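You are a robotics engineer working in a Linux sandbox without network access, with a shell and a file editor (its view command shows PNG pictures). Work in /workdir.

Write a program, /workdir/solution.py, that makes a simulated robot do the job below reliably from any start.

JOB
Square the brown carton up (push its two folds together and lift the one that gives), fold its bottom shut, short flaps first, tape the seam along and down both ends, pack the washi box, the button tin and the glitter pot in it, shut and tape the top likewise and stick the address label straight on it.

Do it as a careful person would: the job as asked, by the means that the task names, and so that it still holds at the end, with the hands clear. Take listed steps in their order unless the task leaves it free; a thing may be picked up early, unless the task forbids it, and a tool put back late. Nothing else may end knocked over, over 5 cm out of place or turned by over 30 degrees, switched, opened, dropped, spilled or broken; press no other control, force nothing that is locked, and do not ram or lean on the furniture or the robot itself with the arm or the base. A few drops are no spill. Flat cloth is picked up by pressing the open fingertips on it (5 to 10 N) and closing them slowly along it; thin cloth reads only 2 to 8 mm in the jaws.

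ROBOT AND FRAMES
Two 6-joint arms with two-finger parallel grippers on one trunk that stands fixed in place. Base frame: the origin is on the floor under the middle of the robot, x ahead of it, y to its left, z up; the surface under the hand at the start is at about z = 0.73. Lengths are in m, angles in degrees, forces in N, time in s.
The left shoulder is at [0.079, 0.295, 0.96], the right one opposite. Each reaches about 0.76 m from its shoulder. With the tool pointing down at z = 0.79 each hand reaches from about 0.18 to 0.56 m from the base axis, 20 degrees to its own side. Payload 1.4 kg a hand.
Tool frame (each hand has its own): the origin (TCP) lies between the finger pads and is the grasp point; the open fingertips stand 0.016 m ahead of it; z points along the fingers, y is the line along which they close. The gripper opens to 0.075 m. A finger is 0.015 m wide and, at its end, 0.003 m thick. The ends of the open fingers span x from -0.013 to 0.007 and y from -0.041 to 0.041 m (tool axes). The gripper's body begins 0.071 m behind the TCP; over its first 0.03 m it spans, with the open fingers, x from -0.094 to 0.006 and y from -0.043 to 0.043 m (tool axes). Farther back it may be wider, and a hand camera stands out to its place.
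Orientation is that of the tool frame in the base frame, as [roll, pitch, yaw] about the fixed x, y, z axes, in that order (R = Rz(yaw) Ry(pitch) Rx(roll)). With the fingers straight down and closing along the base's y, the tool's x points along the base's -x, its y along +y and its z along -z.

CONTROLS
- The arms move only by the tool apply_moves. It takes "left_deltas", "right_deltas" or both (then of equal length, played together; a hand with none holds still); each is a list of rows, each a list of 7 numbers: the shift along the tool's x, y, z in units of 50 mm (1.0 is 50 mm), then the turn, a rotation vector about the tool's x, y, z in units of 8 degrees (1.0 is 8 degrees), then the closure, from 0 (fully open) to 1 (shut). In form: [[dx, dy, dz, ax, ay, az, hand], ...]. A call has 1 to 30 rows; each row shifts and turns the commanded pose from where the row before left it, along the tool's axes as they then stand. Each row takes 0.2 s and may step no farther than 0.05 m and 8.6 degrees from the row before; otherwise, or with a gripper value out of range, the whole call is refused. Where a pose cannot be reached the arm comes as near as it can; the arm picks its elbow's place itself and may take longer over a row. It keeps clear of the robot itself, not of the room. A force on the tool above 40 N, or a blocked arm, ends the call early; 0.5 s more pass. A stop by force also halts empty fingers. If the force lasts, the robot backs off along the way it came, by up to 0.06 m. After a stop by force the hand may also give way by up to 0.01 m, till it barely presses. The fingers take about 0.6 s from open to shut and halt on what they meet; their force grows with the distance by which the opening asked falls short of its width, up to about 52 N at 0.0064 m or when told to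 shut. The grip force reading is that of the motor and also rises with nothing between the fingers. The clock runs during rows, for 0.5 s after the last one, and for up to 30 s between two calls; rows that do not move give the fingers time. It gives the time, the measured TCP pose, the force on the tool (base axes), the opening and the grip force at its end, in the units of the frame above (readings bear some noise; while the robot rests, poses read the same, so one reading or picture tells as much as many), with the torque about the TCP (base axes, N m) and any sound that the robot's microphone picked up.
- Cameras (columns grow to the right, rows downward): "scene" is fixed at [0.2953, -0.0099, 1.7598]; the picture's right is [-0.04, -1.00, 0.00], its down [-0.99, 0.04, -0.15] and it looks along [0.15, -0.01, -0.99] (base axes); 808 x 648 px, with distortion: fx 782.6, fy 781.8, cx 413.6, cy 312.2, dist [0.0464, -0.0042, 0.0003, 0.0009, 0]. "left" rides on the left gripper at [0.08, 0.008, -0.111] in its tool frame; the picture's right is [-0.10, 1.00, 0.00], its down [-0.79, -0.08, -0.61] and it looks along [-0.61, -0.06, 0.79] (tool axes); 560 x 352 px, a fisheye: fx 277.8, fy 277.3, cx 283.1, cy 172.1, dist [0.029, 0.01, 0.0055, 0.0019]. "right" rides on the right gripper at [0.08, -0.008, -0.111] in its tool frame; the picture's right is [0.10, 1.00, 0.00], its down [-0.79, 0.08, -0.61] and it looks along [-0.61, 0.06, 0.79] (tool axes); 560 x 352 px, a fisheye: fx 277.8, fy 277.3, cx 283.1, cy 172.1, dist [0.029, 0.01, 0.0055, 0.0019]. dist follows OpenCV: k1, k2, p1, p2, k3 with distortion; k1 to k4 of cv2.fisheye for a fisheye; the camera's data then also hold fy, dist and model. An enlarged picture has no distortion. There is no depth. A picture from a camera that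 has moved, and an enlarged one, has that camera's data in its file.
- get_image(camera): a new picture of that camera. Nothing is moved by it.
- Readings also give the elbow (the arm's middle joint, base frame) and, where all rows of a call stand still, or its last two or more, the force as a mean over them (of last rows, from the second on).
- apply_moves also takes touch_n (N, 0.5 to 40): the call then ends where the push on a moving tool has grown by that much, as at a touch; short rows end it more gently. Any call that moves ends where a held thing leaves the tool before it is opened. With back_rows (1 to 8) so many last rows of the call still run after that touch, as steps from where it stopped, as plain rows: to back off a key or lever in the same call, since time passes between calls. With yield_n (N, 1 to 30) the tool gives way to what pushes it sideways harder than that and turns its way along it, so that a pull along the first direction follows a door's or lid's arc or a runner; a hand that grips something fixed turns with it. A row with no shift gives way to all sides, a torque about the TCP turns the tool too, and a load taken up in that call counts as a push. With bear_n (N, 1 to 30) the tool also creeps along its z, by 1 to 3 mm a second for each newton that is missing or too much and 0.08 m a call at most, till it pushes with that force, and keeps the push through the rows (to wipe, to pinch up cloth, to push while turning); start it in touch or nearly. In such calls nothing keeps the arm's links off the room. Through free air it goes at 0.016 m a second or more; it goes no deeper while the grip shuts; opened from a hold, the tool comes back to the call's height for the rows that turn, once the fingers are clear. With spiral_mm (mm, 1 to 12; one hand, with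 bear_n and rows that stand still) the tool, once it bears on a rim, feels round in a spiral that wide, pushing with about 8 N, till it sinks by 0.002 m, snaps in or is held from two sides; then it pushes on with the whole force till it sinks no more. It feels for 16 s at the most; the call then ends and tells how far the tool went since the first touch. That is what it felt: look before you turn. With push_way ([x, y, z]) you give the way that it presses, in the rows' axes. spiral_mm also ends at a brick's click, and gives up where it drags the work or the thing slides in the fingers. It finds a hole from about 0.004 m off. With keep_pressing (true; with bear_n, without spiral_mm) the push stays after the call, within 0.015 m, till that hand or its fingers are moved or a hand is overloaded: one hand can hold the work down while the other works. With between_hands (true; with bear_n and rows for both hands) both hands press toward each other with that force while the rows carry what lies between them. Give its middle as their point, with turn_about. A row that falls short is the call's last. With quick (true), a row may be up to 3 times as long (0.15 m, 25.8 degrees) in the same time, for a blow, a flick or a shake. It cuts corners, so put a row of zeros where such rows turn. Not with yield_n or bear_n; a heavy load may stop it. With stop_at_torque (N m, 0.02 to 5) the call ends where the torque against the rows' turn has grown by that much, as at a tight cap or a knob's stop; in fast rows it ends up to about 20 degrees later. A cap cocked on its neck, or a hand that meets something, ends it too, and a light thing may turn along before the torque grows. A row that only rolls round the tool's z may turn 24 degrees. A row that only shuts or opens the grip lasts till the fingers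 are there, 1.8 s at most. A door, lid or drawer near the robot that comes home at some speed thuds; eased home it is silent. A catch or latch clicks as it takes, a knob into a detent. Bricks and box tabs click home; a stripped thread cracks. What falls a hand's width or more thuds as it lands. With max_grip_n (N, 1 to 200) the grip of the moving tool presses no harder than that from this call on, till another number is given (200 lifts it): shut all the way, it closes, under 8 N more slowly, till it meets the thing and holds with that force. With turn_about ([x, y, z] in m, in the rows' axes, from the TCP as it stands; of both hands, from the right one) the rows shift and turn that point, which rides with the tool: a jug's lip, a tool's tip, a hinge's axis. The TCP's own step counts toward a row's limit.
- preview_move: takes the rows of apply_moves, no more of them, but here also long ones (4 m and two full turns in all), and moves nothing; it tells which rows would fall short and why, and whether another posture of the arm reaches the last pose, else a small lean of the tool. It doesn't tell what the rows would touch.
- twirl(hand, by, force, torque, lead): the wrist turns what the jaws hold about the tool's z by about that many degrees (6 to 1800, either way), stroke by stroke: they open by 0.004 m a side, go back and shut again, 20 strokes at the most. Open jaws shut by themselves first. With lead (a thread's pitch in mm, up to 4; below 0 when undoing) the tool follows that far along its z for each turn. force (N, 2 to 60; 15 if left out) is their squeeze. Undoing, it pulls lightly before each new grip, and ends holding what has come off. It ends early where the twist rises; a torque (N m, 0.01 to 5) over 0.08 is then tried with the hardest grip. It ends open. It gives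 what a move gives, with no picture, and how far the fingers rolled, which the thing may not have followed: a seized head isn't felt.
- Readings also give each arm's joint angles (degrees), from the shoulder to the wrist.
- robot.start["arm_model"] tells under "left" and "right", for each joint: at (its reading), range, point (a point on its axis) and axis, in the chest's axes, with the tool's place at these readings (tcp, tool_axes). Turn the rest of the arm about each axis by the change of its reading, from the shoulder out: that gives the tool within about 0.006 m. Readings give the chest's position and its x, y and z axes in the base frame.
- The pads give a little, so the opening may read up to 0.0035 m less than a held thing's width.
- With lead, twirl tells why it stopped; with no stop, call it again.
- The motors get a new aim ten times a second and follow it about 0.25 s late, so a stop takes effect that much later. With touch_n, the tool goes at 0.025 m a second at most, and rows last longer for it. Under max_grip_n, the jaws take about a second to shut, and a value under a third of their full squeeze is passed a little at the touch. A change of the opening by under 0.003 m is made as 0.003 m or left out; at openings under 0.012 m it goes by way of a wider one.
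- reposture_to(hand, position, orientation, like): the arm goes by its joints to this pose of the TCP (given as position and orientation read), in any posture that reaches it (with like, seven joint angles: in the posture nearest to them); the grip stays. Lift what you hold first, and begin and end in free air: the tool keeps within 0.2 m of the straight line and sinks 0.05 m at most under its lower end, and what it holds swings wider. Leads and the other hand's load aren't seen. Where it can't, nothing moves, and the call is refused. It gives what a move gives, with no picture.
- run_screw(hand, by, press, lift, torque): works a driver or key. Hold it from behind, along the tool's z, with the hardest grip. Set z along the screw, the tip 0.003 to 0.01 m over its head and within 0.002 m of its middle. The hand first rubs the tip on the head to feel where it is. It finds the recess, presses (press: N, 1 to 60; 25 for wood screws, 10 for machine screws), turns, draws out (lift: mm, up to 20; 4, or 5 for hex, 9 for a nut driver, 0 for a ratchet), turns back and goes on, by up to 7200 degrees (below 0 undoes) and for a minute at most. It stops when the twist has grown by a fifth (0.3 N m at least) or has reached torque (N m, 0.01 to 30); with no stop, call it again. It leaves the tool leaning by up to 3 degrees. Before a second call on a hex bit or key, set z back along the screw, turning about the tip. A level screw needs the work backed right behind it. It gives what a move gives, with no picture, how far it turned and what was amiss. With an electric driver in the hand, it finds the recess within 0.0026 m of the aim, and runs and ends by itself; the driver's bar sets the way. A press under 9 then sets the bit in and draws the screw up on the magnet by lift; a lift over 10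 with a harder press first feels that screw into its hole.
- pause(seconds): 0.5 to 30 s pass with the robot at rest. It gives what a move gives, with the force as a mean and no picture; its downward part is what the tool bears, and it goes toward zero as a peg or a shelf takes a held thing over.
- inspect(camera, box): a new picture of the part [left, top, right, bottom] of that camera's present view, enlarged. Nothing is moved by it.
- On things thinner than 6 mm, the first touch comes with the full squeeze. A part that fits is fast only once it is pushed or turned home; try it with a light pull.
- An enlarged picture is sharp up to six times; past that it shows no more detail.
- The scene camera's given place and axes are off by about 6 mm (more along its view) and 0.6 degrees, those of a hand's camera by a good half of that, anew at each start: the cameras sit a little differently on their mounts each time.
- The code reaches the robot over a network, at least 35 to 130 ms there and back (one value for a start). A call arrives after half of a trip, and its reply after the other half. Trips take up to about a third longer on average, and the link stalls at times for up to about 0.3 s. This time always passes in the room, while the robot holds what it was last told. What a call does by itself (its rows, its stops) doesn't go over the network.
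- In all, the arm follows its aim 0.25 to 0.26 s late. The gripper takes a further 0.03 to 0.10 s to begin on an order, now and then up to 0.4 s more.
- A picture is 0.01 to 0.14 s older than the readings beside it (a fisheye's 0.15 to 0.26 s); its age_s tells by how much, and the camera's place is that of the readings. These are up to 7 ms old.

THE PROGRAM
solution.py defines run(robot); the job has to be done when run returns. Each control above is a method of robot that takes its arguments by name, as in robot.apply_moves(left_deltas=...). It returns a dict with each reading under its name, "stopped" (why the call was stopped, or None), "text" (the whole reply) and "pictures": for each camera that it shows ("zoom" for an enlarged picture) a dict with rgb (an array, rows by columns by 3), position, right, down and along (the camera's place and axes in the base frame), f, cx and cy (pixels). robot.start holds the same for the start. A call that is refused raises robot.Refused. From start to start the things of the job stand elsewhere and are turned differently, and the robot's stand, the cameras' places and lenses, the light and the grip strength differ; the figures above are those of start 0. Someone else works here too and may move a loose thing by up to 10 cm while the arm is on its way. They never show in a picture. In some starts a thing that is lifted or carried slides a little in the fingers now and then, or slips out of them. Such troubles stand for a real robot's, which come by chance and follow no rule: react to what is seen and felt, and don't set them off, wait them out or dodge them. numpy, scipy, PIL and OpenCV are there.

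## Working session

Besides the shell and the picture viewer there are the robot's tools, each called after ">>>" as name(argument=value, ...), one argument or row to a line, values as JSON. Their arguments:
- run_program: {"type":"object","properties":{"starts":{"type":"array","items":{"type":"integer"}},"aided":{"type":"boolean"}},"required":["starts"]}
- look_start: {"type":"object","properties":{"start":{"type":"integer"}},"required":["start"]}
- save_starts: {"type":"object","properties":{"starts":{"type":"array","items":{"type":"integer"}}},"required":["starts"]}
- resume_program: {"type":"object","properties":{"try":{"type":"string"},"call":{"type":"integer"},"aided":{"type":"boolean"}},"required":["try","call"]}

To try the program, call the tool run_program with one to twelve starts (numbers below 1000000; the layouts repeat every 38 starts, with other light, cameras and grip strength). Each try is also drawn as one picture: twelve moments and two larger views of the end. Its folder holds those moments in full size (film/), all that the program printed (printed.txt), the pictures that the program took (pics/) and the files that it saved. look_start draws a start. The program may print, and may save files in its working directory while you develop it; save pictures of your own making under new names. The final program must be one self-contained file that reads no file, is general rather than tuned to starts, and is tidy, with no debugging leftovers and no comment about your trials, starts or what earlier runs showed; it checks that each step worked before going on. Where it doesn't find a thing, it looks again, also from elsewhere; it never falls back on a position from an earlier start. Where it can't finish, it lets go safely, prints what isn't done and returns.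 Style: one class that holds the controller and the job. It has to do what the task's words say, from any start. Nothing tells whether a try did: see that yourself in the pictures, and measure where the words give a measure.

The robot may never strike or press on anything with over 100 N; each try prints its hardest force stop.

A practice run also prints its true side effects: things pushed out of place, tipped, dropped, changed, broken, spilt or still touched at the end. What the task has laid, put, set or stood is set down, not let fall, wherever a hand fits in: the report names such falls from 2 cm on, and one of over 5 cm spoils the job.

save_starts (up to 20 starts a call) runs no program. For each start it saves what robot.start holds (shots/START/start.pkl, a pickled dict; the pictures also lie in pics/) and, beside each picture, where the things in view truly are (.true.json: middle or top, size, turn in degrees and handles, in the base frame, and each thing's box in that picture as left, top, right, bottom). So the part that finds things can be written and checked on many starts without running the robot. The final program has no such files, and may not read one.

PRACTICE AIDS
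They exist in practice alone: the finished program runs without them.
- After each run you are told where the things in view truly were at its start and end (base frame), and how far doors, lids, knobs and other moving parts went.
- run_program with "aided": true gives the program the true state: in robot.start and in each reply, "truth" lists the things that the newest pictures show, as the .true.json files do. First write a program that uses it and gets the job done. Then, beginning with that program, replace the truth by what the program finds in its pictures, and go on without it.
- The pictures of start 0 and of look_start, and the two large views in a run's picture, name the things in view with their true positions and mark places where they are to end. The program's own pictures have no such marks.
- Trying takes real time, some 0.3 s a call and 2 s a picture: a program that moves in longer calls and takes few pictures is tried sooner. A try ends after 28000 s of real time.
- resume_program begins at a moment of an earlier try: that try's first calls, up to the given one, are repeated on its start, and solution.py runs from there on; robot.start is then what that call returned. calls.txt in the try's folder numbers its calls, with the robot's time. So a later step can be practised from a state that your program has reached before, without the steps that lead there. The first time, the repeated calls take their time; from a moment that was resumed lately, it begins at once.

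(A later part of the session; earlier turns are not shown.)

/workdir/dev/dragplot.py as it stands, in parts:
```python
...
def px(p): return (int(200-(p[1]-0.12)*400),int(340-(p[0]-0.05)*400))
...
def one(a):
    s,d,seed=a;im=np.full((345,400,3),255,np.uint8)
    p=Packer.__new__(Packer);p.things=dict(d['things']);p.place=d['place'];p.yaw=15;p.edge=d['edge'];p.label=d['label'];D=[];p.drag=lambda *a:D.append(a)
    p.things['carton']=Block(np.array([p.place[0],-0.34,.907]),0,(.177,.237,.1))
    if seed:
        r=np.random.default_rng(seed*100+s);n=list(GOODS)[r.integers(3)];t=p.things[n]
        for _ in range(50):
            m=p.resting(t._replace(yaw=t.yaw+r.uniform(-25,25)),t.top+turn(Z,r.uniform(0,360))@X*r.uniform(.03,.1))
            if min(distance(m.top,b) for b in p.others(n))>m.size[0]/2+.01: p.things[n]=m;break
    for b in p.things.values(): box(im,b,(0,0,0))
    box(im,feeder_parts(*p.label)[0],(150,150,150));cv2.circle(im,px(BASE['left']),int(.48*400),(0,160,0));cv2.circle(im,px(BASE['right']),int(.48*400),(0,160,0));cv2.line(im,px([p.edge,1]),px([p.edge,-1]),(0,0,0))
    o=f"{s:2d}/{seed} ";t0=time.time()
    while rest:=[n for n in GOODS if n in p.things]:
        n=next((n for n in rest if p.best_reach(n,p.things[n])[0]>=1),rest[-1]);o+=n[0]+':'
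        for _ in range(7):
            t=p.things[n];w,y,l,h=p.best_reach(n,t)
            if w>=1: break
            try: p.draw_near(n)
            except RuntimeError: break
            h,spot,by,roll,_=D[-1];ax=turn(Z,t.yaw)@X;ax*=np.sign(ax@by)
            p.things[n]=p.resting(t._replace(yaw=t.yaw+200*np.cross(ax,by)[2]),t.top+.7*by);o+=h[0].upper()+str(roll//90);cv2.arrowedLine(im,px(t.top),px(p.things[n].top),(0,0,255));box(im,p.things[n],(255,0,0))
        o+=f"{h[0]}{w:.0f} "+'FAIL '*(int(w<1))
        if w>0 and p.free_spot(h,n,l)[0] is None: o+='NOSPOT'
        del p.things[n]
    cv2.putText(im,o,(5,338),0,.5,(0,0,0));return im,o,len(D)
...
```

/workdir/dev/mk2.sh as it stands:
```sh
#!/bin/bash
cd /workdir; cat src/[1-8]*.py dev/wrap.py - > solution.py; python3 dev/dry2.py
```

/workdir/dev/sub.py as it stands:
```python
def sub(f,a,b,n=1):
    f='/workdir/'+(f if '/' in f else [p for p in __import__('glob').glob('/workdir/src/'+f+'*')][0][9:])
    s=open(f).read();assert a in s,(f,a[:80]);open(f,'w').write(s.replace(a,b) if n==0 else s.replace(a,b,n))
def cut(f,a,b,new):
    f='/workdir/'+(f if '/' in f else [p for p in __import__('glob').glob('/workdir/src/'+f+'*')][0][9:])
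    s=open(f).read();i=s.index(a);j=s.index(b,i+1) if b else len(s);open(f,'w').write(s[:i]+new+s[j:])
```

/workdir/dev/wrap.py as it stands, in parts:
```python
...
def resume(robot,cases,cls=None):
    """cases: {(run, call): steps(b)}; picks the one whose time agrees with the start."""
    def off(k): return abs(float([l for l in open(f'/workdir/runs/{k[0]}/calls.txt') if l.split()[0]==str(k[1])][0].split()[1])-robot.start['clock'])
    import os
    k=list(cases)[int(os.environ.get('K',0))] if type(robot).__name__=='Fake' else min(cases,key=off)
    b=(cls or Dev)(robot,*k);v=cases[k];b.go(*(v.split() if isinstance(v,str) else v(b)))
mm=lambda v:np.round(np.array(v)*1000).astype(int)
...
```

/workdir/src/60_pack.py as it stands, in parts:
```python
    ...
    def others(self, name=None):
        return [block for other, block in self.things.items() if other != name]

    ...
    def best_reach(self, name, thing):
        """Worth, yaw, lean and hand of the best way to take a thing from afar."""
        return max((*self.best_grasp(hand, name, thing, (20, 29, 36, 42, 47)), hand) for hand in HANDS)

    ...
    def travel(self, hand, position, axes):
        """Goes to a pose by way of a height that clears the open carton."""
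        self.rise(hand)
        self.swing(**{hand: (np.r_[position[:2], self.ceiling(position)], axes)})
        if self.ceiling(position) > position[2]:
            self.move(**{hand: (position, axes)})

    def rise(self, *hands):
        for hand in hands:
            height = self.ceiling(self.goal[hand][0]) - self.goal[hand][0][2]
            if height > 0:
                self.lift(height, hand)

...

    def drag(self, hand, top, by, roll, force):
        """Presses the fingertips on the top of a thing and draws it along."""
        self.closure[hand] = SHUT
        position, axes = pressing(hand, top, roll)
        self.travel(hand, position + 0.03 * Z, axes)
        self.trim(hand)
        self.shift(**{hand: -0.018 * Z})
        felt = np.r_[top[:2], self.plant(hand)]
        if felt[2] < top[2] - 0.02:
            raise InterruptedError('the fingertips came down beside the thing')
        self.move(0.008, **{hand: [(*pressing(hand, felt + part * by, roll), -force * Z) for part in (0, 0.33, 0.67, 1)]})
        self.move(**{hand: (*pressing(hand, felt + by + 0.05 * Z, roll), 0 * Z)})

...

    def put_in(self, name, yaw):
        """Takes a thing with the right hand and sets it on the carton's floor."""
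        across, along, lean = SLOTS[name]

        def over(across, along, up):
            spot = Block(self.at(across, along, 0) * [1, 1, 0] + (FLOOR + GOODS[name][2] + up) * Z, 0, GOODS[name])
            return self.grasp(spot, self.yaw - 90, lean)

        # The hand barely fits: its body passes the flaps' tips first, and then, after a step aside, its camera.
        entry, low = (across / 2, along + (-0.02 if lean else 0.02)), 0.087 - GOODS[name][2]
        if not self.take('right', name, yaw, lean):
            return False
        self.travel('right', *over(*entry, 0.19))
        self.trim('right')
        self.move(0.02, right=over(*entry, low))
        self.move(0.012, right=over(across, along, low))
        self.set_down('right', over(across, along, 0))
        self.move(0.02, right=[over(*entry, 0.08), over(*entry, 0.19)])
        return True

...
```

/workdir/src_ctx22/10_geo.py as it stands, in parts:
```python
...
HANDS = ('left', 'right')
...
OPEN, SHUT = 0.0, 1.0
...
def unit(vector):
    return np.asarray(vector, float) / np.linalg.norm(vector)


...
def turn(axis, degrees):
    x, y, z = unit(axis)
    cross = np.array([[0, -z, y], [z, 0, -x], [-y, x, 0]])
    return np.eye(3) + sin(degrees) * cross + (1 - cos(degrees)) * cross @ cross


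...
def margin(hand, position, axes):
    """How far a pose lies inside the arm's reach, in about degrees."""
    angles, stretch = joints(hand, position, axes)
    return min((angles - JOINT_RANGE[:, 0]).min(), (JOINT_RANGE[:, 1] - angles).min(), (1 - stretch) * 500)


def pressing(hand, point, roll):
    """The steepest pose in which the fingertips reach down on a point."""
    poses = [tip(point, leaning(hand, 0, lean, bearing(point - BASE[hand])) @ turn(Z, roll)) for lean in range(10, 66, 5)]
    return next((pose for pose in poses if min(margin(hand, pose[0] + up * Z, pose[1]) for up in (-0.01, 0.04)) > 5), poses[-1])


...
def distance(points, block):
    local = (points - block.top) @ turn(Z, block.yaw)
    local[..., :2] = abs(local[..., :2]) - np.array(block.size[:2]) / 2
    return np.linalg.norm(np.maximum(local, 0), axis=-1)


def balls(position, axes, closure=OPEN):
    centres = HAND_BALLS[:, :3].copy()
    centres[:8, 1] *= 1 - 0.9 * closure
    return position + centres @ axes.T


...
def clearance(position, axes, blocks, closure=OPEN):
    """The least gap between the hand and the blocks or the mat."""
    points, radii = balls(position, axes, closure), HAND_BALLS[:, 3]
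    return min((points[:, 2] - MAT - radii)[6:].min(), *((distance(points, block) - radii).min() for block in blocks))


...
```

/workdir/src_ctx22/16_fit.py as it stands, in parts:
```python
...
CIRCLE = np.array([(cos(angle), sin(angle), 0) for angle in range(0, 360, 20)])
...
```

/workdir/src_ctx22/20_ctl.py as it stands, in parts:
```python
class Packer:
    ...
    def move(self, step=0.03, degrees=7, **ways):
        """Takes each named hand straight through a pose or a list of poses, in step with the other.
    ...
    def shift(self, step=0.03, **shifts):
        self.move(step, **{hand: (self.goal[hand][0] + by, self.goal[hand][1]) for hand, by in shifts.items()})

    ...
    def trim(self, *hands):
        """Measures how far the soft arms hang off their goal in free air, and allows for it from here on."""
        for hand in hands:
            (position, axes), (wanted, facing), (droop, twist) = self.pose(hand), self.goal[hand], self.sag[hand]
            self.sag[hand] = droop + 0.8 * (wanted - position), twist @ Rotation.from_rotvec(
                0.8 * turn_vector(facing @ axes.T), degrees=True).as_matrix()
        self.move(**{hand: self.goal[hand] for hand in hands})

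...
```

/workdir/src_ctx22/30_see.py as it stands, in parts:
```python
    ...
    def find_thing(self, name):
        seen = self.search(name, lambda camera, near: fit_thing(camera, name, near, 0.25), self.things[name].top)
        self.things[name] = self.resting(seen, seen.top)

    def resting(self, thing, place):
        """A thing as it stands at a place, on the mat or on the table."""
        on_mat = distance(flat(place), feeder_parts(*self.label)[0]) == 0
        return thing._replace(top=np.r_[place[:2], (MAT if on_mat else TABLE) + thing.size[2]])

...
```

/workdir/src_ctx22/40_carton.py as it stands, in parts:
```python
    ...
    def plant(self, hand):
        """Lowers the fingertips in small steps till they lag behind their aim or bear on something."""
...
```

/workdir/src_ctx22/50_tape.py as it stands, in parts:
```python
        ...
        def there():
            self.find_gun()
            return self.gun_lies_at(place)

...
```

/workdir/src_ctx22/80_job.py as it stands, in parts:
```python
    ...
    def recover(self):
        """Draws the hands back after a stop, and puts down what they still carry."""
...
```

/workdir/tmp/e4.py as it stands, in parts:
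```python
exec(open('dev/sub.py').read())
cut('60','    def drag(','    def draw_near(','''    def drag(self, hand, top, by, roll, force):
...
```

View /workdir/tmp/m.png

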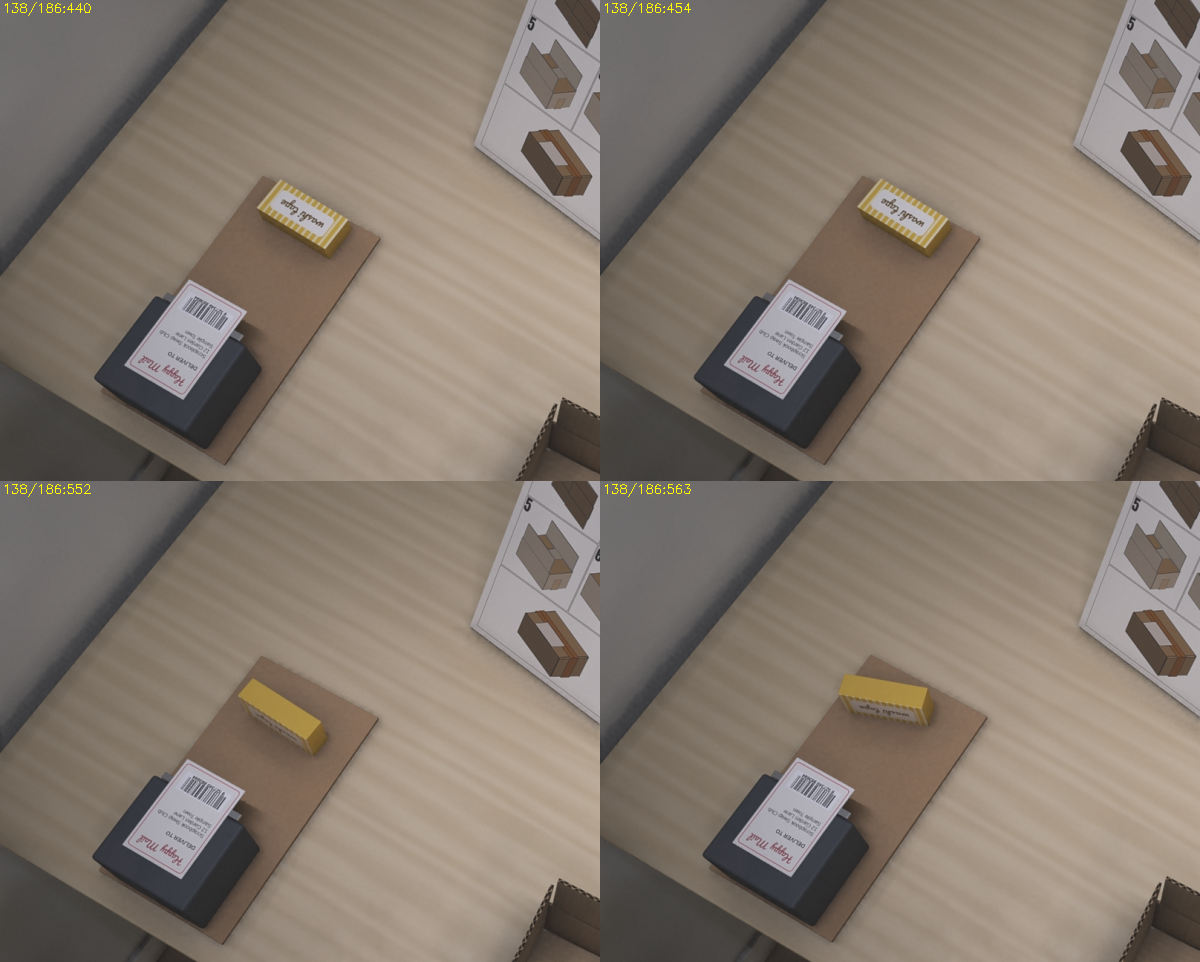

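```bash
cd /workdir && cat > tmp/r.py <<'E'
def trial(b):
    n='washi box'
    for roll,sg,f in ((0,-1,6),(90,-1,6),(90,1,6),(-90,-1,6),(-90,1,6),(45,-1,6),(45,1,6),(0,1,6),(0,-1,2),(90,-1,2)):
        b.find_thing(n);t=b.things[n];a=np.array(b.truth[n]['centre'])
        try: b.drag('left',t.top-sg*0.008*X,sg*0.022*X,roll,f)
        except InterruptedError as e: print(e);b.recover()
        ax=b.goal['left'][1]
        b.rise('left');b.find_thing(n);print(roll,sg,f,'lean',round(np.degrees(np.arccos(-ax[2,2]))),mm(b.truth[n]['centre']-a),b.truth[n].get('tilt'))
def run(robot): resume(robot,{('138_start186',441):lambda b:[lambda:trial(b)]})
E
dev/lg2 138_start186 438 445 100; dev/mk2.sh < tmp/r.py | tail -3
```

```text
438 806 park:sw r [15 -595 1037] e [8 0 -3] [0 -1 0] F [-1 0 1] o 75 m 32 
439 inspect scene [0, 66, 511, 501]
label [407 149] 90 0.68 err [-6 -1 0] -0.2
440 inspect scene [13, 0, 484, 400]
thing washi scene [613 150] 0.91 err [-2 1 0] -1 
441 inspect scene [265, 228, 759, 648]
carton T [437 -356] 2 90 [0 0 0 0] err [-2 -6] 0.6
draw near washi box [613 150 764] -94
drag left [615 177 764] [-66 24 0] 0 6
442 812 travel:sw l [615 177 887] e [0 0 1] [0 0 0] F [-8 3 -1] o 0 m 5 
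443 814 travel:mo l [610 179 797] e [-5 2 3] [0 1 0] F [0 1 2] o 0 m 28 
444 815 drag:tr l [616 178 793] e [1 1 -1] [0 0 0] F [-8 2 0] o 0 m 27 
445 815 drag:sh l [614 178 776] e [-1 1 0] [0 0 0] F [0 0 4] o 0 m 29 
the fingertips met nothing
90 -1 2 lean 35 [0 0 0] 0
dry ok 230 calls 241 s
```

>>> resume_program(
  try="138_start186",
  call=441,
  aided=true,
)

```text
start 186: the program ran to its end; ended at 974 s after 141 calls; force stops 0; side effects: none; picture: runs/140_start186/film.png
truly, at the start (base frame, m): brown carton middle [0.463, -0.236, 0.732], turned -88.0 degrees; washi box middle [0.615, 0.149, 0.75], turned 87.0 degrees; brown carton inside top [0.421, -0.238, 0.813], turned -88.0 degrees; button tin middle [0.53, 0.104, 0.752], turned 100.0 degrees; glitter pot middle [0.53, 0.194, 0.761], turned 90.0 degrees; address label middle [0.413, 0.15, 0.811], turned 90.0 degrees; label feeder middle [0.387, 0.15, 0.773], turned 90.0 degrees; brown carton left bottom flap middle [0.377, -0.209, 0.738], turned to 0.0 degrees (shut 90.0, open 0.0); brown carton front bottom flap middle [0.375, -0.239, 0.732], turned to 0.0 degrees (shut 90.0, open 0.0); brown carton left wall middle [0.462, -0.206, 0.738], turned to 2.0 degrees (shut 90.0, open 0.0); card mat middle [0.485, 0.149, 0.733], turned 90.0 degrees; brown carton left top flap middle [0.547, -0.203, 0.738], turned to 0.0 degrees (shut 90.0, open 0.0); brown carton back bottom flap middle [0.38, -0.399, 0.741], turned to 0.0 degrees (shut 90.0, open 0.0); brown carton front top flap middle [0.552, -0.233, 0.732], turned to 0.0 degrees (shut 90.0, open 0.0); brown carton back wall middle [0.469, -0.396, 0.741], turned to 178.0 degrees (shut 90.0, open 0.0); brown carton back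 top flap middle [0.558, -0.393, 0.741], turned to 0.0 degrees (shut 90.0, open 0.0)
truly, at the end (base frame, m): brown carton middle [0.357, -0.352, 0.78], turned 91.0 degrees; washi box middle [0.596, 0.149, 0.75], turned 88.0 degrees; brown carton inside top [0.439, -0.35, 0.738], turned 91.0 degrees; button tin middle [0.412, -0.292, 0.755], turned 142.0 degrees; glitter pot middle [0.467, -0.355, 0.759], turned 126.0 degrees; address label middle [0.416, 0.149, 0.811], turned 90.0 degrees; label feeder middle [0.39, 0.149, 0.773], turned 90.0 degrees; card mat middle [0.488, 0.149, 0.733], turned 90.0 degrees; brown carton front top flap middle [0.358, -0.352, 0.869], turned to 1.1 degrees (shut 90.0, open 0.0)
truly, parts that move: brown carton left bottom flap turns from 90 (shut) to 0 (open) degrees: 0 at the start, 0 to 169.2 on the way, 99.3 at the end; brown carton front bottom flap turns from 90 (shut) to 0 (open) degrees: 0 at the start, -1.5 to 90.6 on the way, 90.5 at the end; brown carton left wall turns from 90 (shut) to 0 (open) degrees: 2 at the start, 2 to 135 on the way, 87.9 at the end; brown carton left top flap turns from 90 (shut) to 0 (open) degrees: 0 at the start, -1 to 0 on the way, -1 at the end; brown carton back bottom flap turns from 90 (shut) to 0 (open) degrees: 0 at the start, -16.8 to 90.4 on the way, 90.3 at the end; brown carton front top flap turns from 90 (shut) to 0 (open) degrees: 0 at the start, -6.3 to 7.4 on the way, 1.1 at the end; brown carton back wall turns from 90 (shut) to 0 (open) degrees: 178 at the start, 45 to 178 on the way, 92.1 at the end; brown carton back top flap turns from 90 (shut) to 0 (open) degrees: 0 at the start, -6.3 to 8 on the way, -0.6 at the end
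0 -1 6 lean 25 [ 0 -1  0] 0
90 -1 6 lean 15 [-1  1  0] 0
90 1 6 lean 20 [0 0 0] 0
-90 -1 6 lean 15 [-9  1  0] 0
-90 1 6 lean 20 [2 0 0] 0
45 -1 6 lean 20 [-4  0  0] 0
45 1 6 lean 25 [2 0 0] 0
0 1 6 lean 25 [4 0 0] 0
0 -1 2 lean 25 [-2  0  0] 0
90 -1 2 lean 10 [-11  -1   0] 0
```

```bash
cd /workdir && diff src_ctx21/60_pack.py src/60_pack.py; diff src_ctx21/10_geo.py src/10_geo.py; grep -n "drag" src/50_tape.py
```

```text
10c10
<         offset = [0.45 * (width - length) - 0.005 * (lean > 50), 0, FINGERTIP * cos(lean) - 0.011 - 0.2 * height]
---
>         offset = [0.45 * (width - length), 0, FINGERTIP * cos(lean) - 0.011 - 0.2 * height]
26c26
<         return max((*self.best_grasp(hand, name, thing, (20, 29, 36, 42, 47, 52)), hand) for hand in HANDS)
---
>         return max((*self.best_grasp(hand, name, thing, (20, 29, 36, 42, 47)), hand) for hand in HANDS)
33,34c33
<         hover = np.interp(lean, [42, 52], [0.065, 0.048])
<         self.travel(hand, position + hover * Z, axes)
---
>         self.travel(hand, position + 0.062 * Z, axes)
105d103
<         position, axes = pressing(hand, top, roll)
106a105
>         position, axes = pressing(hand, top, roll)
109,159c108,133
<         self.move(0.008, **{hand: [(position, axes)] + [(*pressing(hand, top + part * by, roll), -force * Z) for part in (0, 0.33, 0.67, 1)]})
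<         self.move(**{hand: (*pressing(hand, top + by + 0.05 * Z, roll), 0 * Z)})
< 
<     def finger_way(self, hand, roll, start, end):
<         """Poses in which the shut fingers come up to a point on a thing's side and push it to another."""
<         way, poses = unit(end - start), []
<         for point in np.linspace(start - 0.015 * way, end, 4):
<             axes = pressing(hand, point - 0.025 * way, roll)[1]
<             overhang = PUSH_DEPTH * max(way @ axes[:, 2] / axes[2, 2], 0)
<             poses.append(tip(point - (0.007 + overhang) * way, axes))
<         return poses
< 
<     def pushes(self, name, thing):
<         """The pushes that a hand can give a thing, each as hand and poses, with the thing as it would lie afterwards."""
<         def room(push):
<             hand, poses = push
<             return min(min(clearance(*pose, blocks, SHUT), margin(hand, *pose) / 200, (pose[1][:, 0] @ way[:, 0] + 0.45) / 20,
<                            -0.02 * pose[1][2, 2]) for pose in poses)
< 
<         (length, width, _), blocks, mat = thing.size, self.others(name), feeder_parts(*self.label)[0]
<         straight = product(range(0, 360, 90 if length > width else 30), [0], (0.035, 0.06))
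<         turning = product((90, 270) if length > width else (), (0.03, -0.03), [0.045])
<         for heading, aside, far in (*straight, *turning):
<             way = turn(Z, thing.yaw + heading)
<             side = thing.top + way @ [-(width if heading % 180 else length) / 2, aside, -PUSH_DEPTH]
<             moved = self.resting(thing._replace(yaw=thing.yaw - 1300 * aside), thing.top + (far - 0.75 * abs(aside)) * way[:, 0])
<             spine = moved.top + np.outer([-0.5, 0, 0.5], (length - width) * turn(Z, moved.yaw) @ X)
<             if (min(distance(spine, block).min() for block in blocks) > width / 2 + 0.012 and moved.top[0] > self.edge + 0.09
<                     and distance(flat(moved.top), mat) >= min(distance(flat(thing.top), mat), length / 2)):
<                 push = max(((hand, self.finger_way(hand, roll, side, side + far * way[:, 0])) for hand in HANDS for roll in (-90, 0, 90)), key=room)
<                 if room(push) > 0:
<                     yield push, moved
< 
<     def plan_push(self, name):
<         """The first of a few pushes that bring a thing to where a hand can take it, or None."""
<         plans = [(0, self.things[name], None)]
<         for _ in range(4):
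<             plans = sorted(((self.best_reach(name, moved)[0], moved, first or push) for _, thing, first in plans
<                             for push, moved in self.pushes(name, thing)), key=lambda plan: -plan[0])[:4] or plans
<             if plans[0][0] > 8:
<                 break
<         return plans[0][2]
< 
<     def draw_near(self, name, hand, poses):
<         """Pushes a thing that no hand can take a stretch nearer."""
<         self.closure[hand] = SHUT
<         self.travel(hand, poses[0][0] + 0.04 * Z, poses[0][1])
<         self.trim(hand)
<         self.move(0.008, **{hand: poses + poses[-2:-1]})
<         self.rise(hand)
<         self.find_thing(name)
---
>         self.shift(**{hand: -0.018 * Z})
>         felt = np.r_[top[:2], self.plant(hand)]
>         if felt[2] < top[2] - 0.02:
>             raise InterruptedError('the fingertips came down beside the thing')
>         self.move(0.008, **{hand: [(*pressing(hand, felt + part * by, roll), -force * Z) for part in (0, 0.33, 0.67, 1)]})
>         self.move(**{hand: (*pressing(hand, felt + by + 0.05 * Z, roll), 0 * Z)})
> 
>     def draw_near(self, name):
>         """Draws a thing that no hand can take a stretch toward where one can."""
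>         def room(hand, spot, by, roll):
>             poses = [pressing(hand, spot + part * by, roll) for part in (0, 1)]
>             return min(min(margin(hand, *pose) - 3, 1000 * clearance(*pose, blocks, SHUT) - 5,
>                            1000 * (balls(*pose, SHUT)[6:, 2].min() - spot[2]) - 16) for pose in poses)
> 
>         thing, blocks, plans = self.things[name], self.others(name), []
>         ends = thing.top + np.outer([-0.5, 0.5], (thing.size[0] - thing.size[1]) * turn(Z, thing.yaw) @ X)
>         for by in (*0.07 * CIRCLE, *0.12 * CIRCLE):
>             moved = self.resting(thing, thing.top + 0.75 * by)
>             free = min(distance(ends + part * by, block).min() for block in blocks for part in (0.5, 1)) - thing.size[1] / 2
>             if free > 0.01 and moved.top[2] <= thing.top[2] and moved.top[0] > self.edge + 0.1:
>                 pull = max(product(HANDS, [max(ends, key=by.dot)], [by], (0, 90, -90)), key=lambda pull: min(room(*pull), 5))
>                 if room(*pull) > 0:
>                     plans.append((min(self.best_reach(name, moved)[0], 12) - 30 * np.linalg.norm(by), pull))
>         if not plans:
>             raise RuntimeError(f'the {name} is out of reach')
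>         self.drag(*max(plans, key=lambda plan: plan[0])[1], 6)
205,208c179,182
<         if worth < 1 and (push := self.plan_push(name)):
<             self.draw_near(name, *push)
<         elif worth > -8:
<             self.bring_near(hand, name, yaw, lean)
---
>         if worth < 1:
>             self.draw_near(name)
>             self.rise(*HANDS)
>             self.find_thing(name)
210c184
<             raise RuntimeError(f'the {name} is out of reach')
---
>             self.bring_near(hand, name, yaw, lean)
28c28
< PUSH_DEPTH, FORK = 0.014, 0.04
---
> FORK = 0.04
87:            self.drag('right', roll + ROLL_RADIUS * Z, by, 0, 5)
90:            self.drag('right', roll + 0.025 * Z, by, 0, 16)
```

```bash
cd /workdir && export OMP_NUM_THREADS=1 && python3 - <<'E'
exec(open('dev/sub.py').read())
cut('60',"    def drag(self","    def put_in(",'''    def drag(self, hand, spot, by, roll, force):
        """Draws a thing along with the fingertips: pressed on a spot of its top, or, with no force, from a spot behind it."""
        self.closure[hand] = SHUT
        position, axes = pressing(hand, spot, roll)
        self.travel(hand, position + 0.04 * Z, axes)
        self.trim(hand)
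        if force:
            self.shift(**{hand: -0.026 * Z})
            depth = spot[2] - self.plant(hand)
            if depth > 0.02:
                raise InterruptedError('the fingertips came down beside the thing')
            spot = spot - depth * Z
        self.move(0.008, **{hand: [(*pressing(hand, spot + part * by, roll), -force * Z) for part in (0, 0.33, 0.67, 1)]})
        self.move(**{hand: (*pressing(hand, spot + by + 0.05 * Z, roll), 0 * Z)})

    def draw_near(self, name):
        """Draws a thing that no hand can take toward where one can, from behind it where the fingers get there."""
        def room(hand, spot, by, roll, _):
            poses = [pressing(hand, spot + part * by, roll) for part in (0, 1)]
            return min(min(margin(hand, *pose) - 3, 1000 * clearance(*pose, blocks, SHUT) - 5,
                           1000 * (balls(*pose, SHUT)[6:, 2].min() - thing.top[2]) - 10) for pose in poses)

        thing, blocks, plans = self.things[name], self.others(name), []
        ends = thing.top + np.outer([-0.5, 0.5], (thing.size[0] - thing.size[1]) * turn(Z, thing.yaw) @ X)
        for way, far in product(CIRCLE, (0.06, 0.11)):
            moved = self.resting(thing, thing.top + 0.8 * far * way)
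            free = min(distance(ends + part * far * way, block).min() for block in blocks for part in (0.5, 1)) - thing.size[1] / 2
            if free < 0.01 or moved.top[2] > thing.top[2] or moved.top[0] < self.edge + 0.1:
                continue
            worth = min(self.best_reach(name, moved)[0], 12) - 30 * far
            behind = thing.top - (0.022 + 0.5 / max(abs(way @ turn(Z, thing.yaw)) / thing.size)) * way - 0.012 * Z
            for spot, by, force in ((behind, (far + 0.01) * way, 0), (max(ends, key=way.dot), far * way, 5)):
                pull = max(product(HANDS, [spot], [by], (-90, 90, 0), [force]), key=lambda pull: min(room(*pull), 5))
                plans += [(worth - force, pull)] * int(room(*pull) > 0)
        if not plans:
            raise RuntimeError(f'the {name} is out of reach')
        self.drag(*max(plans, key=lambda plan: plan[0])[1])

''')
s=open('dev/dragplot.py').read()
s=s.replace("h,spot,by,roll,_=D[-1]","h,spot,by,roll,F=D[-1]").replace("200*np.cross(ax,by)[2])","200*np.cross(ax,by)[2]*(F>0))").replace("o+=h[0].upper()+str(roll//90);","o+=h[0].upper()+str(roll//90)+'ht'[F>0];cv2.circle(im,px(spot),2,(0,0,255),-1);")
open('dev/dragplot.py','w').write(s)
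E
grep -n "CIRCLE =" src/*.py; time python3 dev/dragplot.py 0 3 4 23 24 27 28 30 33 34 35
```

```text
src/16_fit.py:4:CIRCLE = np.array([(cos(angle), sin(angle), 0) for angle in range(0, 360, 20)])
 3/0 b:l6 g:l17 w:L-1hl13 
 4/0 b:r6 g:l16 w:L-1hr10 
23/0 g:l12 b:L-1tl6 w:L-1tl14 
24/0 b:l13 g:l13 w:L1hr14 
27/0 b:l4 g:l16 w:L-1hl8 
28/0 b:l13 g:l16 w:L-1hr11 
30/0 b:l12 g:l17 w:L-1hl17 
33/0 b:l6 g:l17 w:L-1hl13 
34/0 b:l13 g:l17 w:L-1hl14 
35/0 b:l12 g:l17 w:L-1hL-1hL-1hl4 
real	0m43.851s
user	1m5.578s
sys	0m0.314s
```

View /workdir/tmp/m.png

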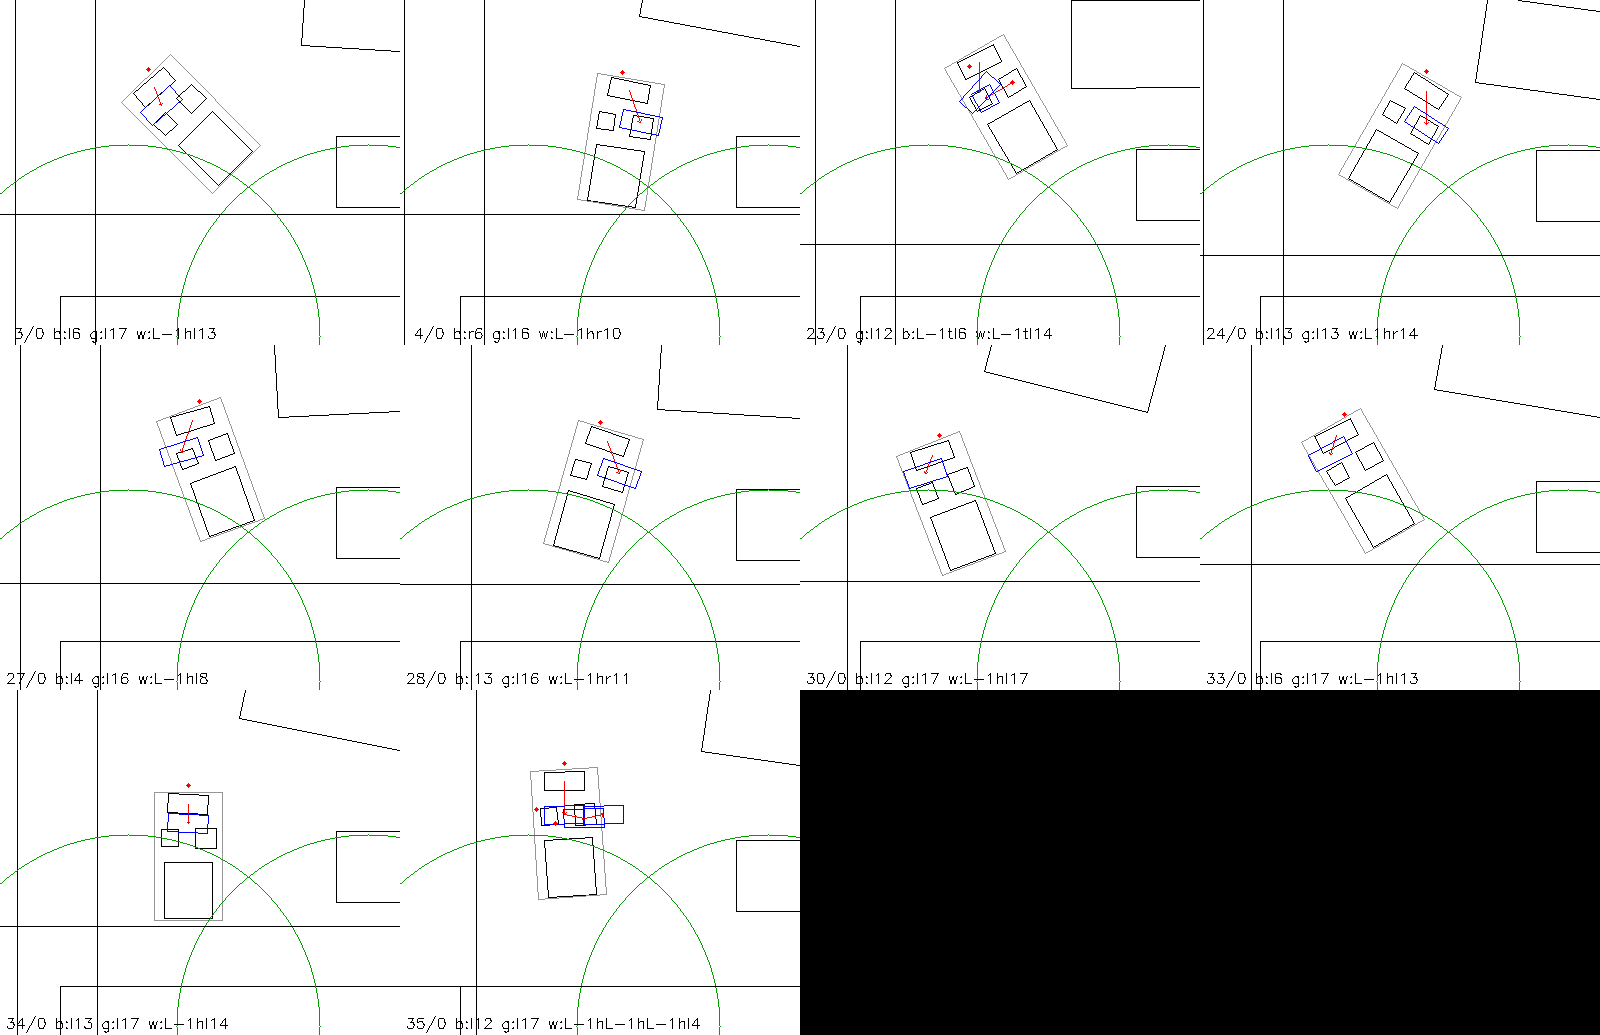

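```bash
cd /workdir && export OMP_NUM_THREADS=1 && python3 - <<'E'
exec(open('dev/sub.py').read())
cut('60',"        for way, far in product(CIRCLE","        if not plans:",'''        for point, way, far in product(np.unique([*ends, thing.top], axis=0), CIRCLE, (0.055, 0.1)):
            lever = np.cross(point - thing.top, way)[2]
            moved = self.resting(thing._replace(yaw=thing.yaw + 1600 * lever), thing.top + (0.85 - 14 * abs(lever)) * far * way)
            free = min(distance(ends + part * far * way, block).min() for block in blocks for part in (0.5, 1)) - thing.size[1] / 2
            if free < 0.01 or moved.top[2] > thing.top[2] or moved.top[0] < self.edge + 0.1:
                continue
            worth = min(self.best_reach(name, moved)[0], 12) - 30 * far
            behind = next(spot for spot in point - np.outer(np.arange(0, 0.2, 0.002), way) if distance(spot, thing) > 0.02)
            for spot, by, force in ((behind - 0.012 * Z, (far + 0.01) * way, 0), (point, far * way, 5)):
                pull = max(product(HANDS, [spot], [by], (-90, 90, 0), [force]), key=lambda pull: min(room(*pull), 5))
                if room(*pull) > 0:
                    plans.append((worth - 1.5 * force - 80 * np.linalg.norm(spot - point), pull))
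''')
s=open('dev/dragplot.py').read()
i=s.index("ax=turn(Z,t.yaw)@X");j=s.index("o+=h[0].upper()")
s=s[:i]+"lv=np.cross(spot-t.top,unit(by))[2]\n            p.things[n]=p.resting(t._replace(yaw=t.yaw+1300*lv),t.top+(.8-14*abs(lv))*by);"+s[j:]
open('dev/dragplot.py','w').write(s)
E
time python3 dev/dragplot.py 1;time python3 dev/dragplot.py 0 3 4 23 24 27 28 30 33 34 35
```

```text
 3/1 g:l17 b:L-1tl8 w:L-1hl15 
 4/1 b:r6 g:l16 w:L-1hl12 
23/1 g:l12 b:L-1tl11 w:L-1tL-1hl15 
24/1 b:l13 g:l10 w:L-1hl10 
27/1 b:l3 g:l16 w:L-1hl14 
28/1 b:l13 g:l17 w:L-1hl10 
30/1 b:l17 g:l17 w:L-1hl15 
33/1 g:l9 b:L-1hl17 w:L1hl15 
34/1 b:l17 g:l17 w:L-1hl15 
35/1 b:l6 g:l17 w:L-1hl15 
 3/0 b:l6 g:l17 w:L-1hl15 
 4/0 b:r6 g:l16 w:L-1hl12 
23/0 g:l12 b:L-1tl6 w:L-1hl10 
24/0 b:l13 g:l13 w:L-1hl10 
27/0 b:l4 g:l16 w:L-1hl14 
28/0 b:l13 g:l16 w:L-1hl10 
30/0 b:l12 g:l17 w:L-1hl15 
33/0 b:l6 g:l17 w:L1hl15 
34/0 b:l13 g:l17 w:L-1hl15 
35/0 b:l12 g:l17 w:L-1hl15 
real	2m20.817s
user	3m47.942s
sys	0m0.242s

real	1m14.185s
user	1m53.350s
sys	0m0.217s
```

View /workdir/tmp/m.png

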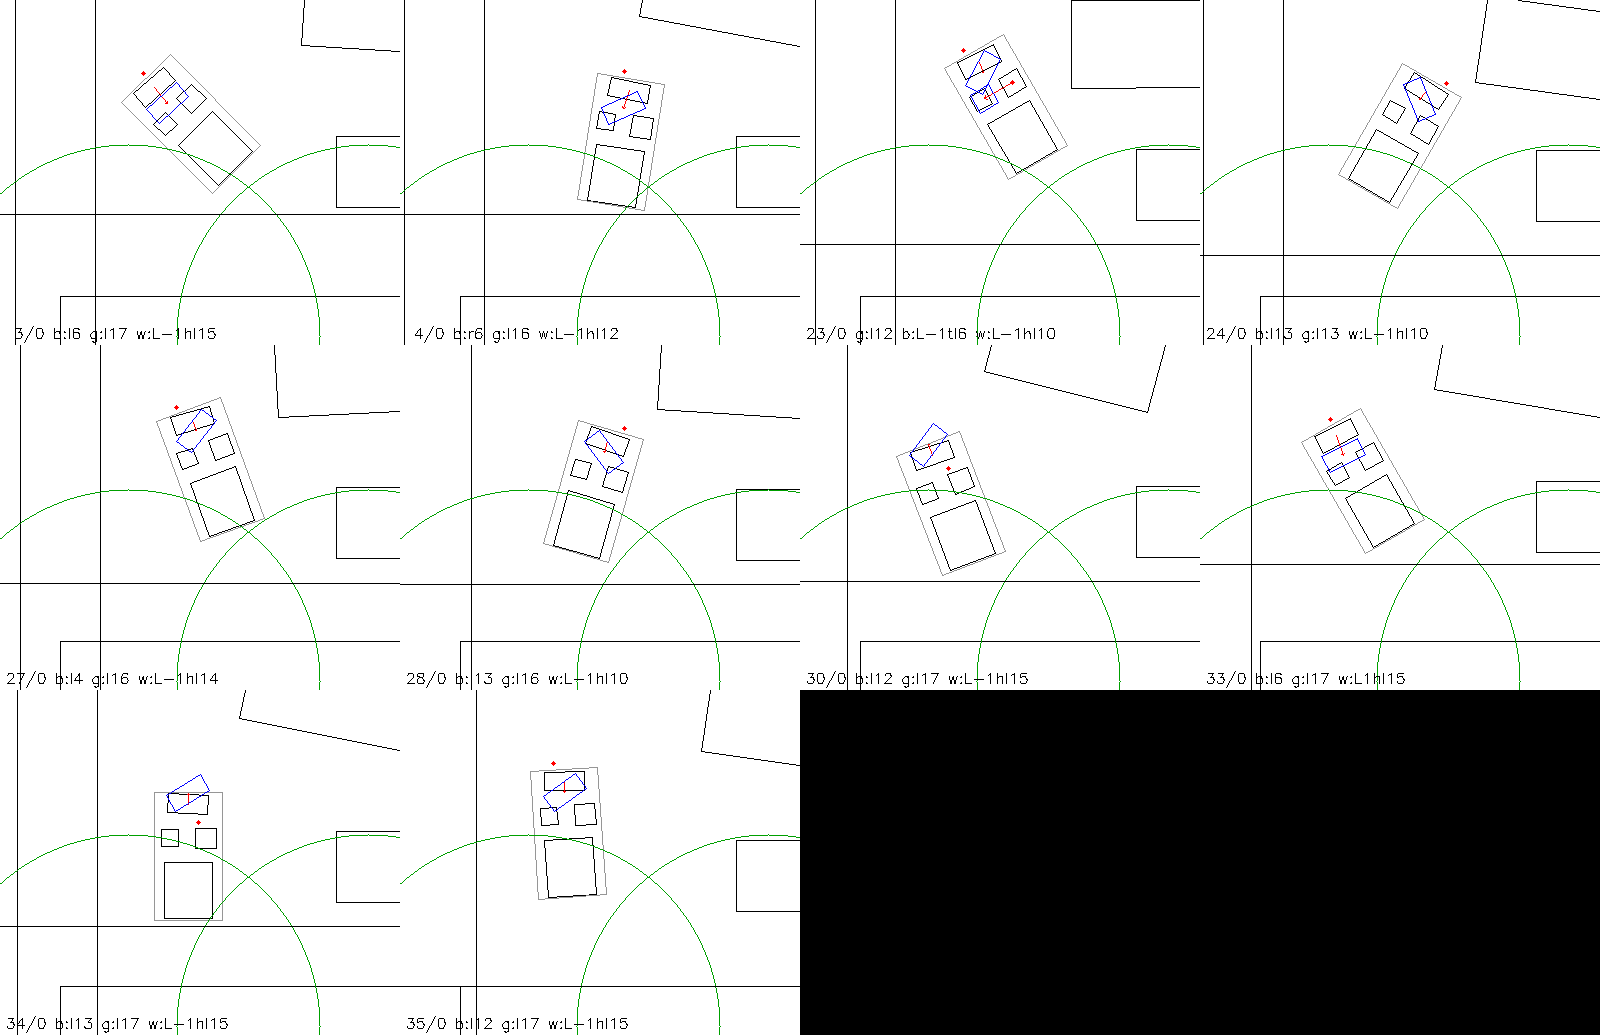

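```bash
cd /workdir; sed -n '/def draw_near/,/def put_in/p' src/60_pack.py; for r in 138_start186 138_start193 138_start213 138_start218 138_start225 138_start175; do echo $r $(grep -B2 -m1 "draw near washi" runs/$r/log.txt | head -1); done
```

```text
    def draw_near(self, name):
        """Draws a thing that no hand can take toward where one can, from behind it where the fingers get there."""
        def room(hand, spot, by, roll, _):
            poses = [pressing(hand, spot + part * by, roll) for part in (0, 1)]
            return min(min(margin(hand, *pose) - 3, 1000 * clearance(*pose, blocks, SHUT) - 5,
                           1000 * (balls(*pose, SHUT)[6:, 2].min() - thing.top[2]) - 10) for pose in poses)

        thing, blocks, plans = self.things[name], self.others(name), []
        ends = thing.top + np.outer([-0.5, 0.5], (thing.size[0] - thing.size[1]) * turn(Z, thing.yaw) @ X)
        for point, way, far in product(np.unique([*ends, thing.top], axis=0), CIRCLE, (0.055, 0.1)):
            lever = np.cross(point - thing.top, way)[2]
            moved = self.resting(thing._replace(yaw=thing.yaw + 1600 * lever), thing.top + (0.85 - 14 * abs(lever)) * far * way)
            free = min(distance(ends + part * far * way, block).min() for block in blocks for part in (0.5, 1)) - thing.size[1] / 2
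            if free < 0.01 or moved.top[2] > thing.top[2] or moved.top[0] < self.edge + 0.1:
                continue
            worth = min(self.best_reach(name, moved)[0], 12) - 30 * far
            behind = next(spot for spot in point - np.outer(np.arange(0, 0.2, 0.002), way) if distance(spot, thing) > 0.02)
            for spot, by, force in ((behind - 0.012 * Z, (far + 0.01) * way, 0), (point, far * way, 5)):
                pull = max(product(HANDS, [spot], [by], (-90, 90, 0), [force]), key=lambda pull: min(room(*pull), 5))
                if room(*pull) > 0:
                    plans.append((worth - 1.5 * force - 80 * np.linalg.norm(spot - point), pull))
        if not plans:
            raise RuntimeError(f'the {name} is out of reach')
        self.drag(*max(plans, key=lambda plan: plan[0])[1])

    def put_in(self, name, yaw):
138_start186 441 inspect scene [265, 228, 759, 648]
138_start193 511 inspect scene [284, 252, 688, 595]
138_start213 514 inspect scene [245, 188, 786, 648]
138_start218 460 inspect scene [268, 18, 670, 360]
138_start225 445 inspect scene [380, 93, 808, 457]
138_start175 456 inspect scene [273, 100, 808, 555]
```

```bash
cd /workdir && export OMP_NUM_THREADS=1 && python3 - <<'E'
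exec(open('dev/sub.py').read())
sub('60',"[0], 12) - 30 * far\n","[0], 12) - 30 * far - 2 * way[0]\n")
E
cat > tmp/r.py <<'E'
def run(robot): resume(robot,{('138_start186',441):'pack_goods',('138_start193',511):'pack_goods',('138_start213',511):'pack_goods',('138_start218',460):'pack_goods',('138_start225',445):'pack_goods'})
E
dev/mk2.sh < tmp/r.py | tail -3
```

```text
draw washi box [568 150 764]
dry ok 24 calls 37 s
```

>>> resume_program(
  try="138_start186",
  call=441,
  aided=true,
)

```text
start 186: the program ran to its end; ended at 982 s after 96 calls; force stops 0; side effects: none; picture: runs/141_start186/film.png
truly, at the start (base frame, m): brown carton middle [0.463, -0.236, 0.732], turned -88.0 degrees; washi box middle [0.615, 0.149, 0.75], turned 87.0 degrees; brown carton inside top [0.421, -0.238, 0.813], turned -88.0 degrees; button tin middle [0.53, 0.104, 0.752], turned 100.0 degrees; glitter pot middle [0.53, 0.194, 0.761], turned 90.0 degrees; address label middle [0.413, 0.15, 0.811], turned 90.0 degrees; label feeder middle [0.387, 0.15, 0.773], turned 90.0 degrees; brown carton left bottom flap middle [0.377, -0.209, 0.738], turned to 0.0 degrees (shut 90.0, open 0.0); brown carton front bottom flap middle [0.375, -0.239, 0.732], turned to 0.0 degrees (shut 90.0, open 0.0); brown carton left wall middle [0.462, -0.206, 0.738], turned to 2.0 degrees (shut 90.0, open 0.0); card mat middle [0.485, 0.149, 0.733], turned 90.0 degrees; brown carton left top flap middle [0.547, -0.203, 0.738], turned to 0.0 degrees (shut 90.0, open 0.0); brown carton back bottom flap middle [0.38, -0.399, 0.741], turned to 0.0 degrees (shut 90.0, open 0.0); brown carton front top flap middle [0.552, -0.233, 0.732], turned to 0.0 degrees (shut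 90.0, open 0.0); brown carton back wall middle [0.469, -0.396, 0.741], turned to 178.0 degrees (shut 90.0, open 0.0); brown carton back top flap middle [0.558, -0.393, 0.741], turned to 0.0 degrees (shut 90.0, open 0.0)
truly, at the end (base frame, m): brown carton middle [0.353, -0.355, 0.78], turned 88.0 degrees; washi box middle [0.408, -0.38, 0.752], turned 87.0 degrees; brown carton inside top [0.435, -0.357, 0.738], turned 88.0 degrees; button tin middle [0.411, -0.297, 0.754], turned 140.0 degrees; glitter pot middle [0.477, -0.361, 0.759], turned 122.0 degrees; address label middle [0.413, 0.15, 0.811], turned 90.0 degrees; label feeder middle [0.387, 0.15, 0.773], turned 90.0 degrees; card mat middle [0.485, 0.149, 0.733], turned 90.0 degrees; brown carton front top flap middle [0.354, -0.355, 0.869], turned to 0.8 degrees (shut 90.0, open 0.0)
truly, parts that move: brown carton left bottom flap turns from 90 (shut) to 0 (open) degrees: 0 at the start, 0 to 99.3 on the way, 90.5 at the end; brown carton front bottom flap turns from 90 (shut) to 0 (open) degrees: 0 at the start, 0 to 90.5 on the way, 90.4 at the end; brown carton left wall turns from 90 (shut) to 0 (open) degrees: 2 at the start, 2 to 87.9 on the way, 87.9 at the end; brown carton left top flap turns from 90 (shut) to 0 (open) degrees: 0 at the start, -1.6 to 0 on the way, -1.5 at the end; brown carton back bottom flap turns from 90 (shut) to 0 (open) degrees: 0 at the start, 0 to 90.3 on the way, 90.3 at the end; brown carton front top flap turns from 90 (shut) to 0 (open) degrees: 0 at the start, 0 to 1.1 on the way, 0.8 at the end; brown carton back wall turns from 90 (shut) to 0 (open) degrees: 178 at the start, 92.1 to 178 on the way, 92.1 at the end; brown carton back top flap turns from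 90 (shut) to 0 (open) degrees: 0 at the start, -0.6 to 0 on the way, -0.6 at the end
```

>>> resume_program(
  try="138_start213",
  call=511,
  aided=true,
)

```text
start 213: the program ran to its end; ended at 1083 s after 66 calls; force stops 0; side effects: none; picture: runs/142_start213/film.png
truly, at the start (base frame, m): brown carton middle [0.484, -0.195, 0.732], turned -90.0 degrees; washi box middle [0.744, 0.171, 0.75], turned 117.0 degrees; brown carton inside top [0.441, -0.195, 0.813], turned -90.0 degrees; button tin middle [0.693, 0.09, 0.752], turned 130.0 degrees; glitter pot middle [0.648, 0.167, 0.761], turned 120.0 degrees; address label middle [0.57, 0.07, 0.811], turned 120.0 degrees; brown carton left bottom flap middle [0.399, -0.165, 0.738], turned to 0.0 degrees (shut 90.0, open 0.0); brown carton front bottom flap middle [0.395, -0.195, 0.732], turned to 0.0 degrees (shut 90.0, open 0.0); label feeder middle [0.547, 0.057, 0.773], turned 120.0 degrees; brown carton left wall middle [0.484, -0.165, 0.738], turned to 2.0 degrees (shut 90.0, open 0.0); brown carton back bottom flap middle [0.395, -0.355, 0.741], turned to 0.0 degrees (shut 90.0, open 0.0); brown carton left top flap middle [0.568, -0.165, 0.738], turned to 0.0 degrees (shut 90.0, open 0.0); brown carton front top flap middle [0.572, -0.195, 0.732], turned to 0.0 degrees (shut 90.0, open 0.0); brown carton back wall middle [0.484, -0.355, 0.741], turned to 178.0 degrees (shut 90.0, open 0.0); card mat middle [0.632, 0.106, 0.733], turned 120.0 degrees; brown carton back top flap middle [0.572, -0.355, 0.741], turned to 0.0 degrees (shut 90.0, open 0.0)
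truly, at the end (base frame, m): brown carton middle [0.362, -0.342, 0.78], turned 85.0 degrees; washi box middle [0.419, -0.368, 0.752], turned 82.0 degrees; brown carton inside top [0.444, -0.349, 0.738], turned 85.0 degrees; button tin middle [0.427, -0.283, 0.754], turned -176.0 degrees; glitter pot middle [0.49, -0.353, 0.759], turned -77.0 degrees; address label middle [0.57, 0.072, 0.811], turned 120.0 degrees
truly, parts that move: brown carton left bottom flap turns from 90 (shut) to 0 (open) degrees: 0 at the start, 0 to 98 on the way, 90.5 at the end; brown carton front bottom flap turns from 90 (shut) to 0 (open) degrees: 0 at the start, 0 to 90.5 on the way, 90.4 at the end; brown carton left wall turns from 90 (shut) to 0 (open) degrees: 2 at the start, 2 to 88.1 on the way, 88.1 at the end; brown carton back bottom flap turns from 90 (shut) to 0 (open) degrees: 0 at the start, 0 to 90.2 on the way, 90.2 at the end; brown carton left top flap turns from 90 (shut) to 0 (open) degrees: 0 at the start, -0.3 to 0 on the way, -0.3 at the end; brown carton front top flap turns from 90 (shut) to 0 (open) degrees: 0 at the start, -0.5 to 0.9 on the way, -0.5 at the end; brown carton back wall turns from 90 (shut) to 0 (open) degrees: 178 at the start, 91.9 to 178 on the way, 91.9 at the end; brown carton back top flap turns from 90 (shut) to 0 (open) degrees: 0 at the start, -1.1 to 0 on the way, -1.1 at the end
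```

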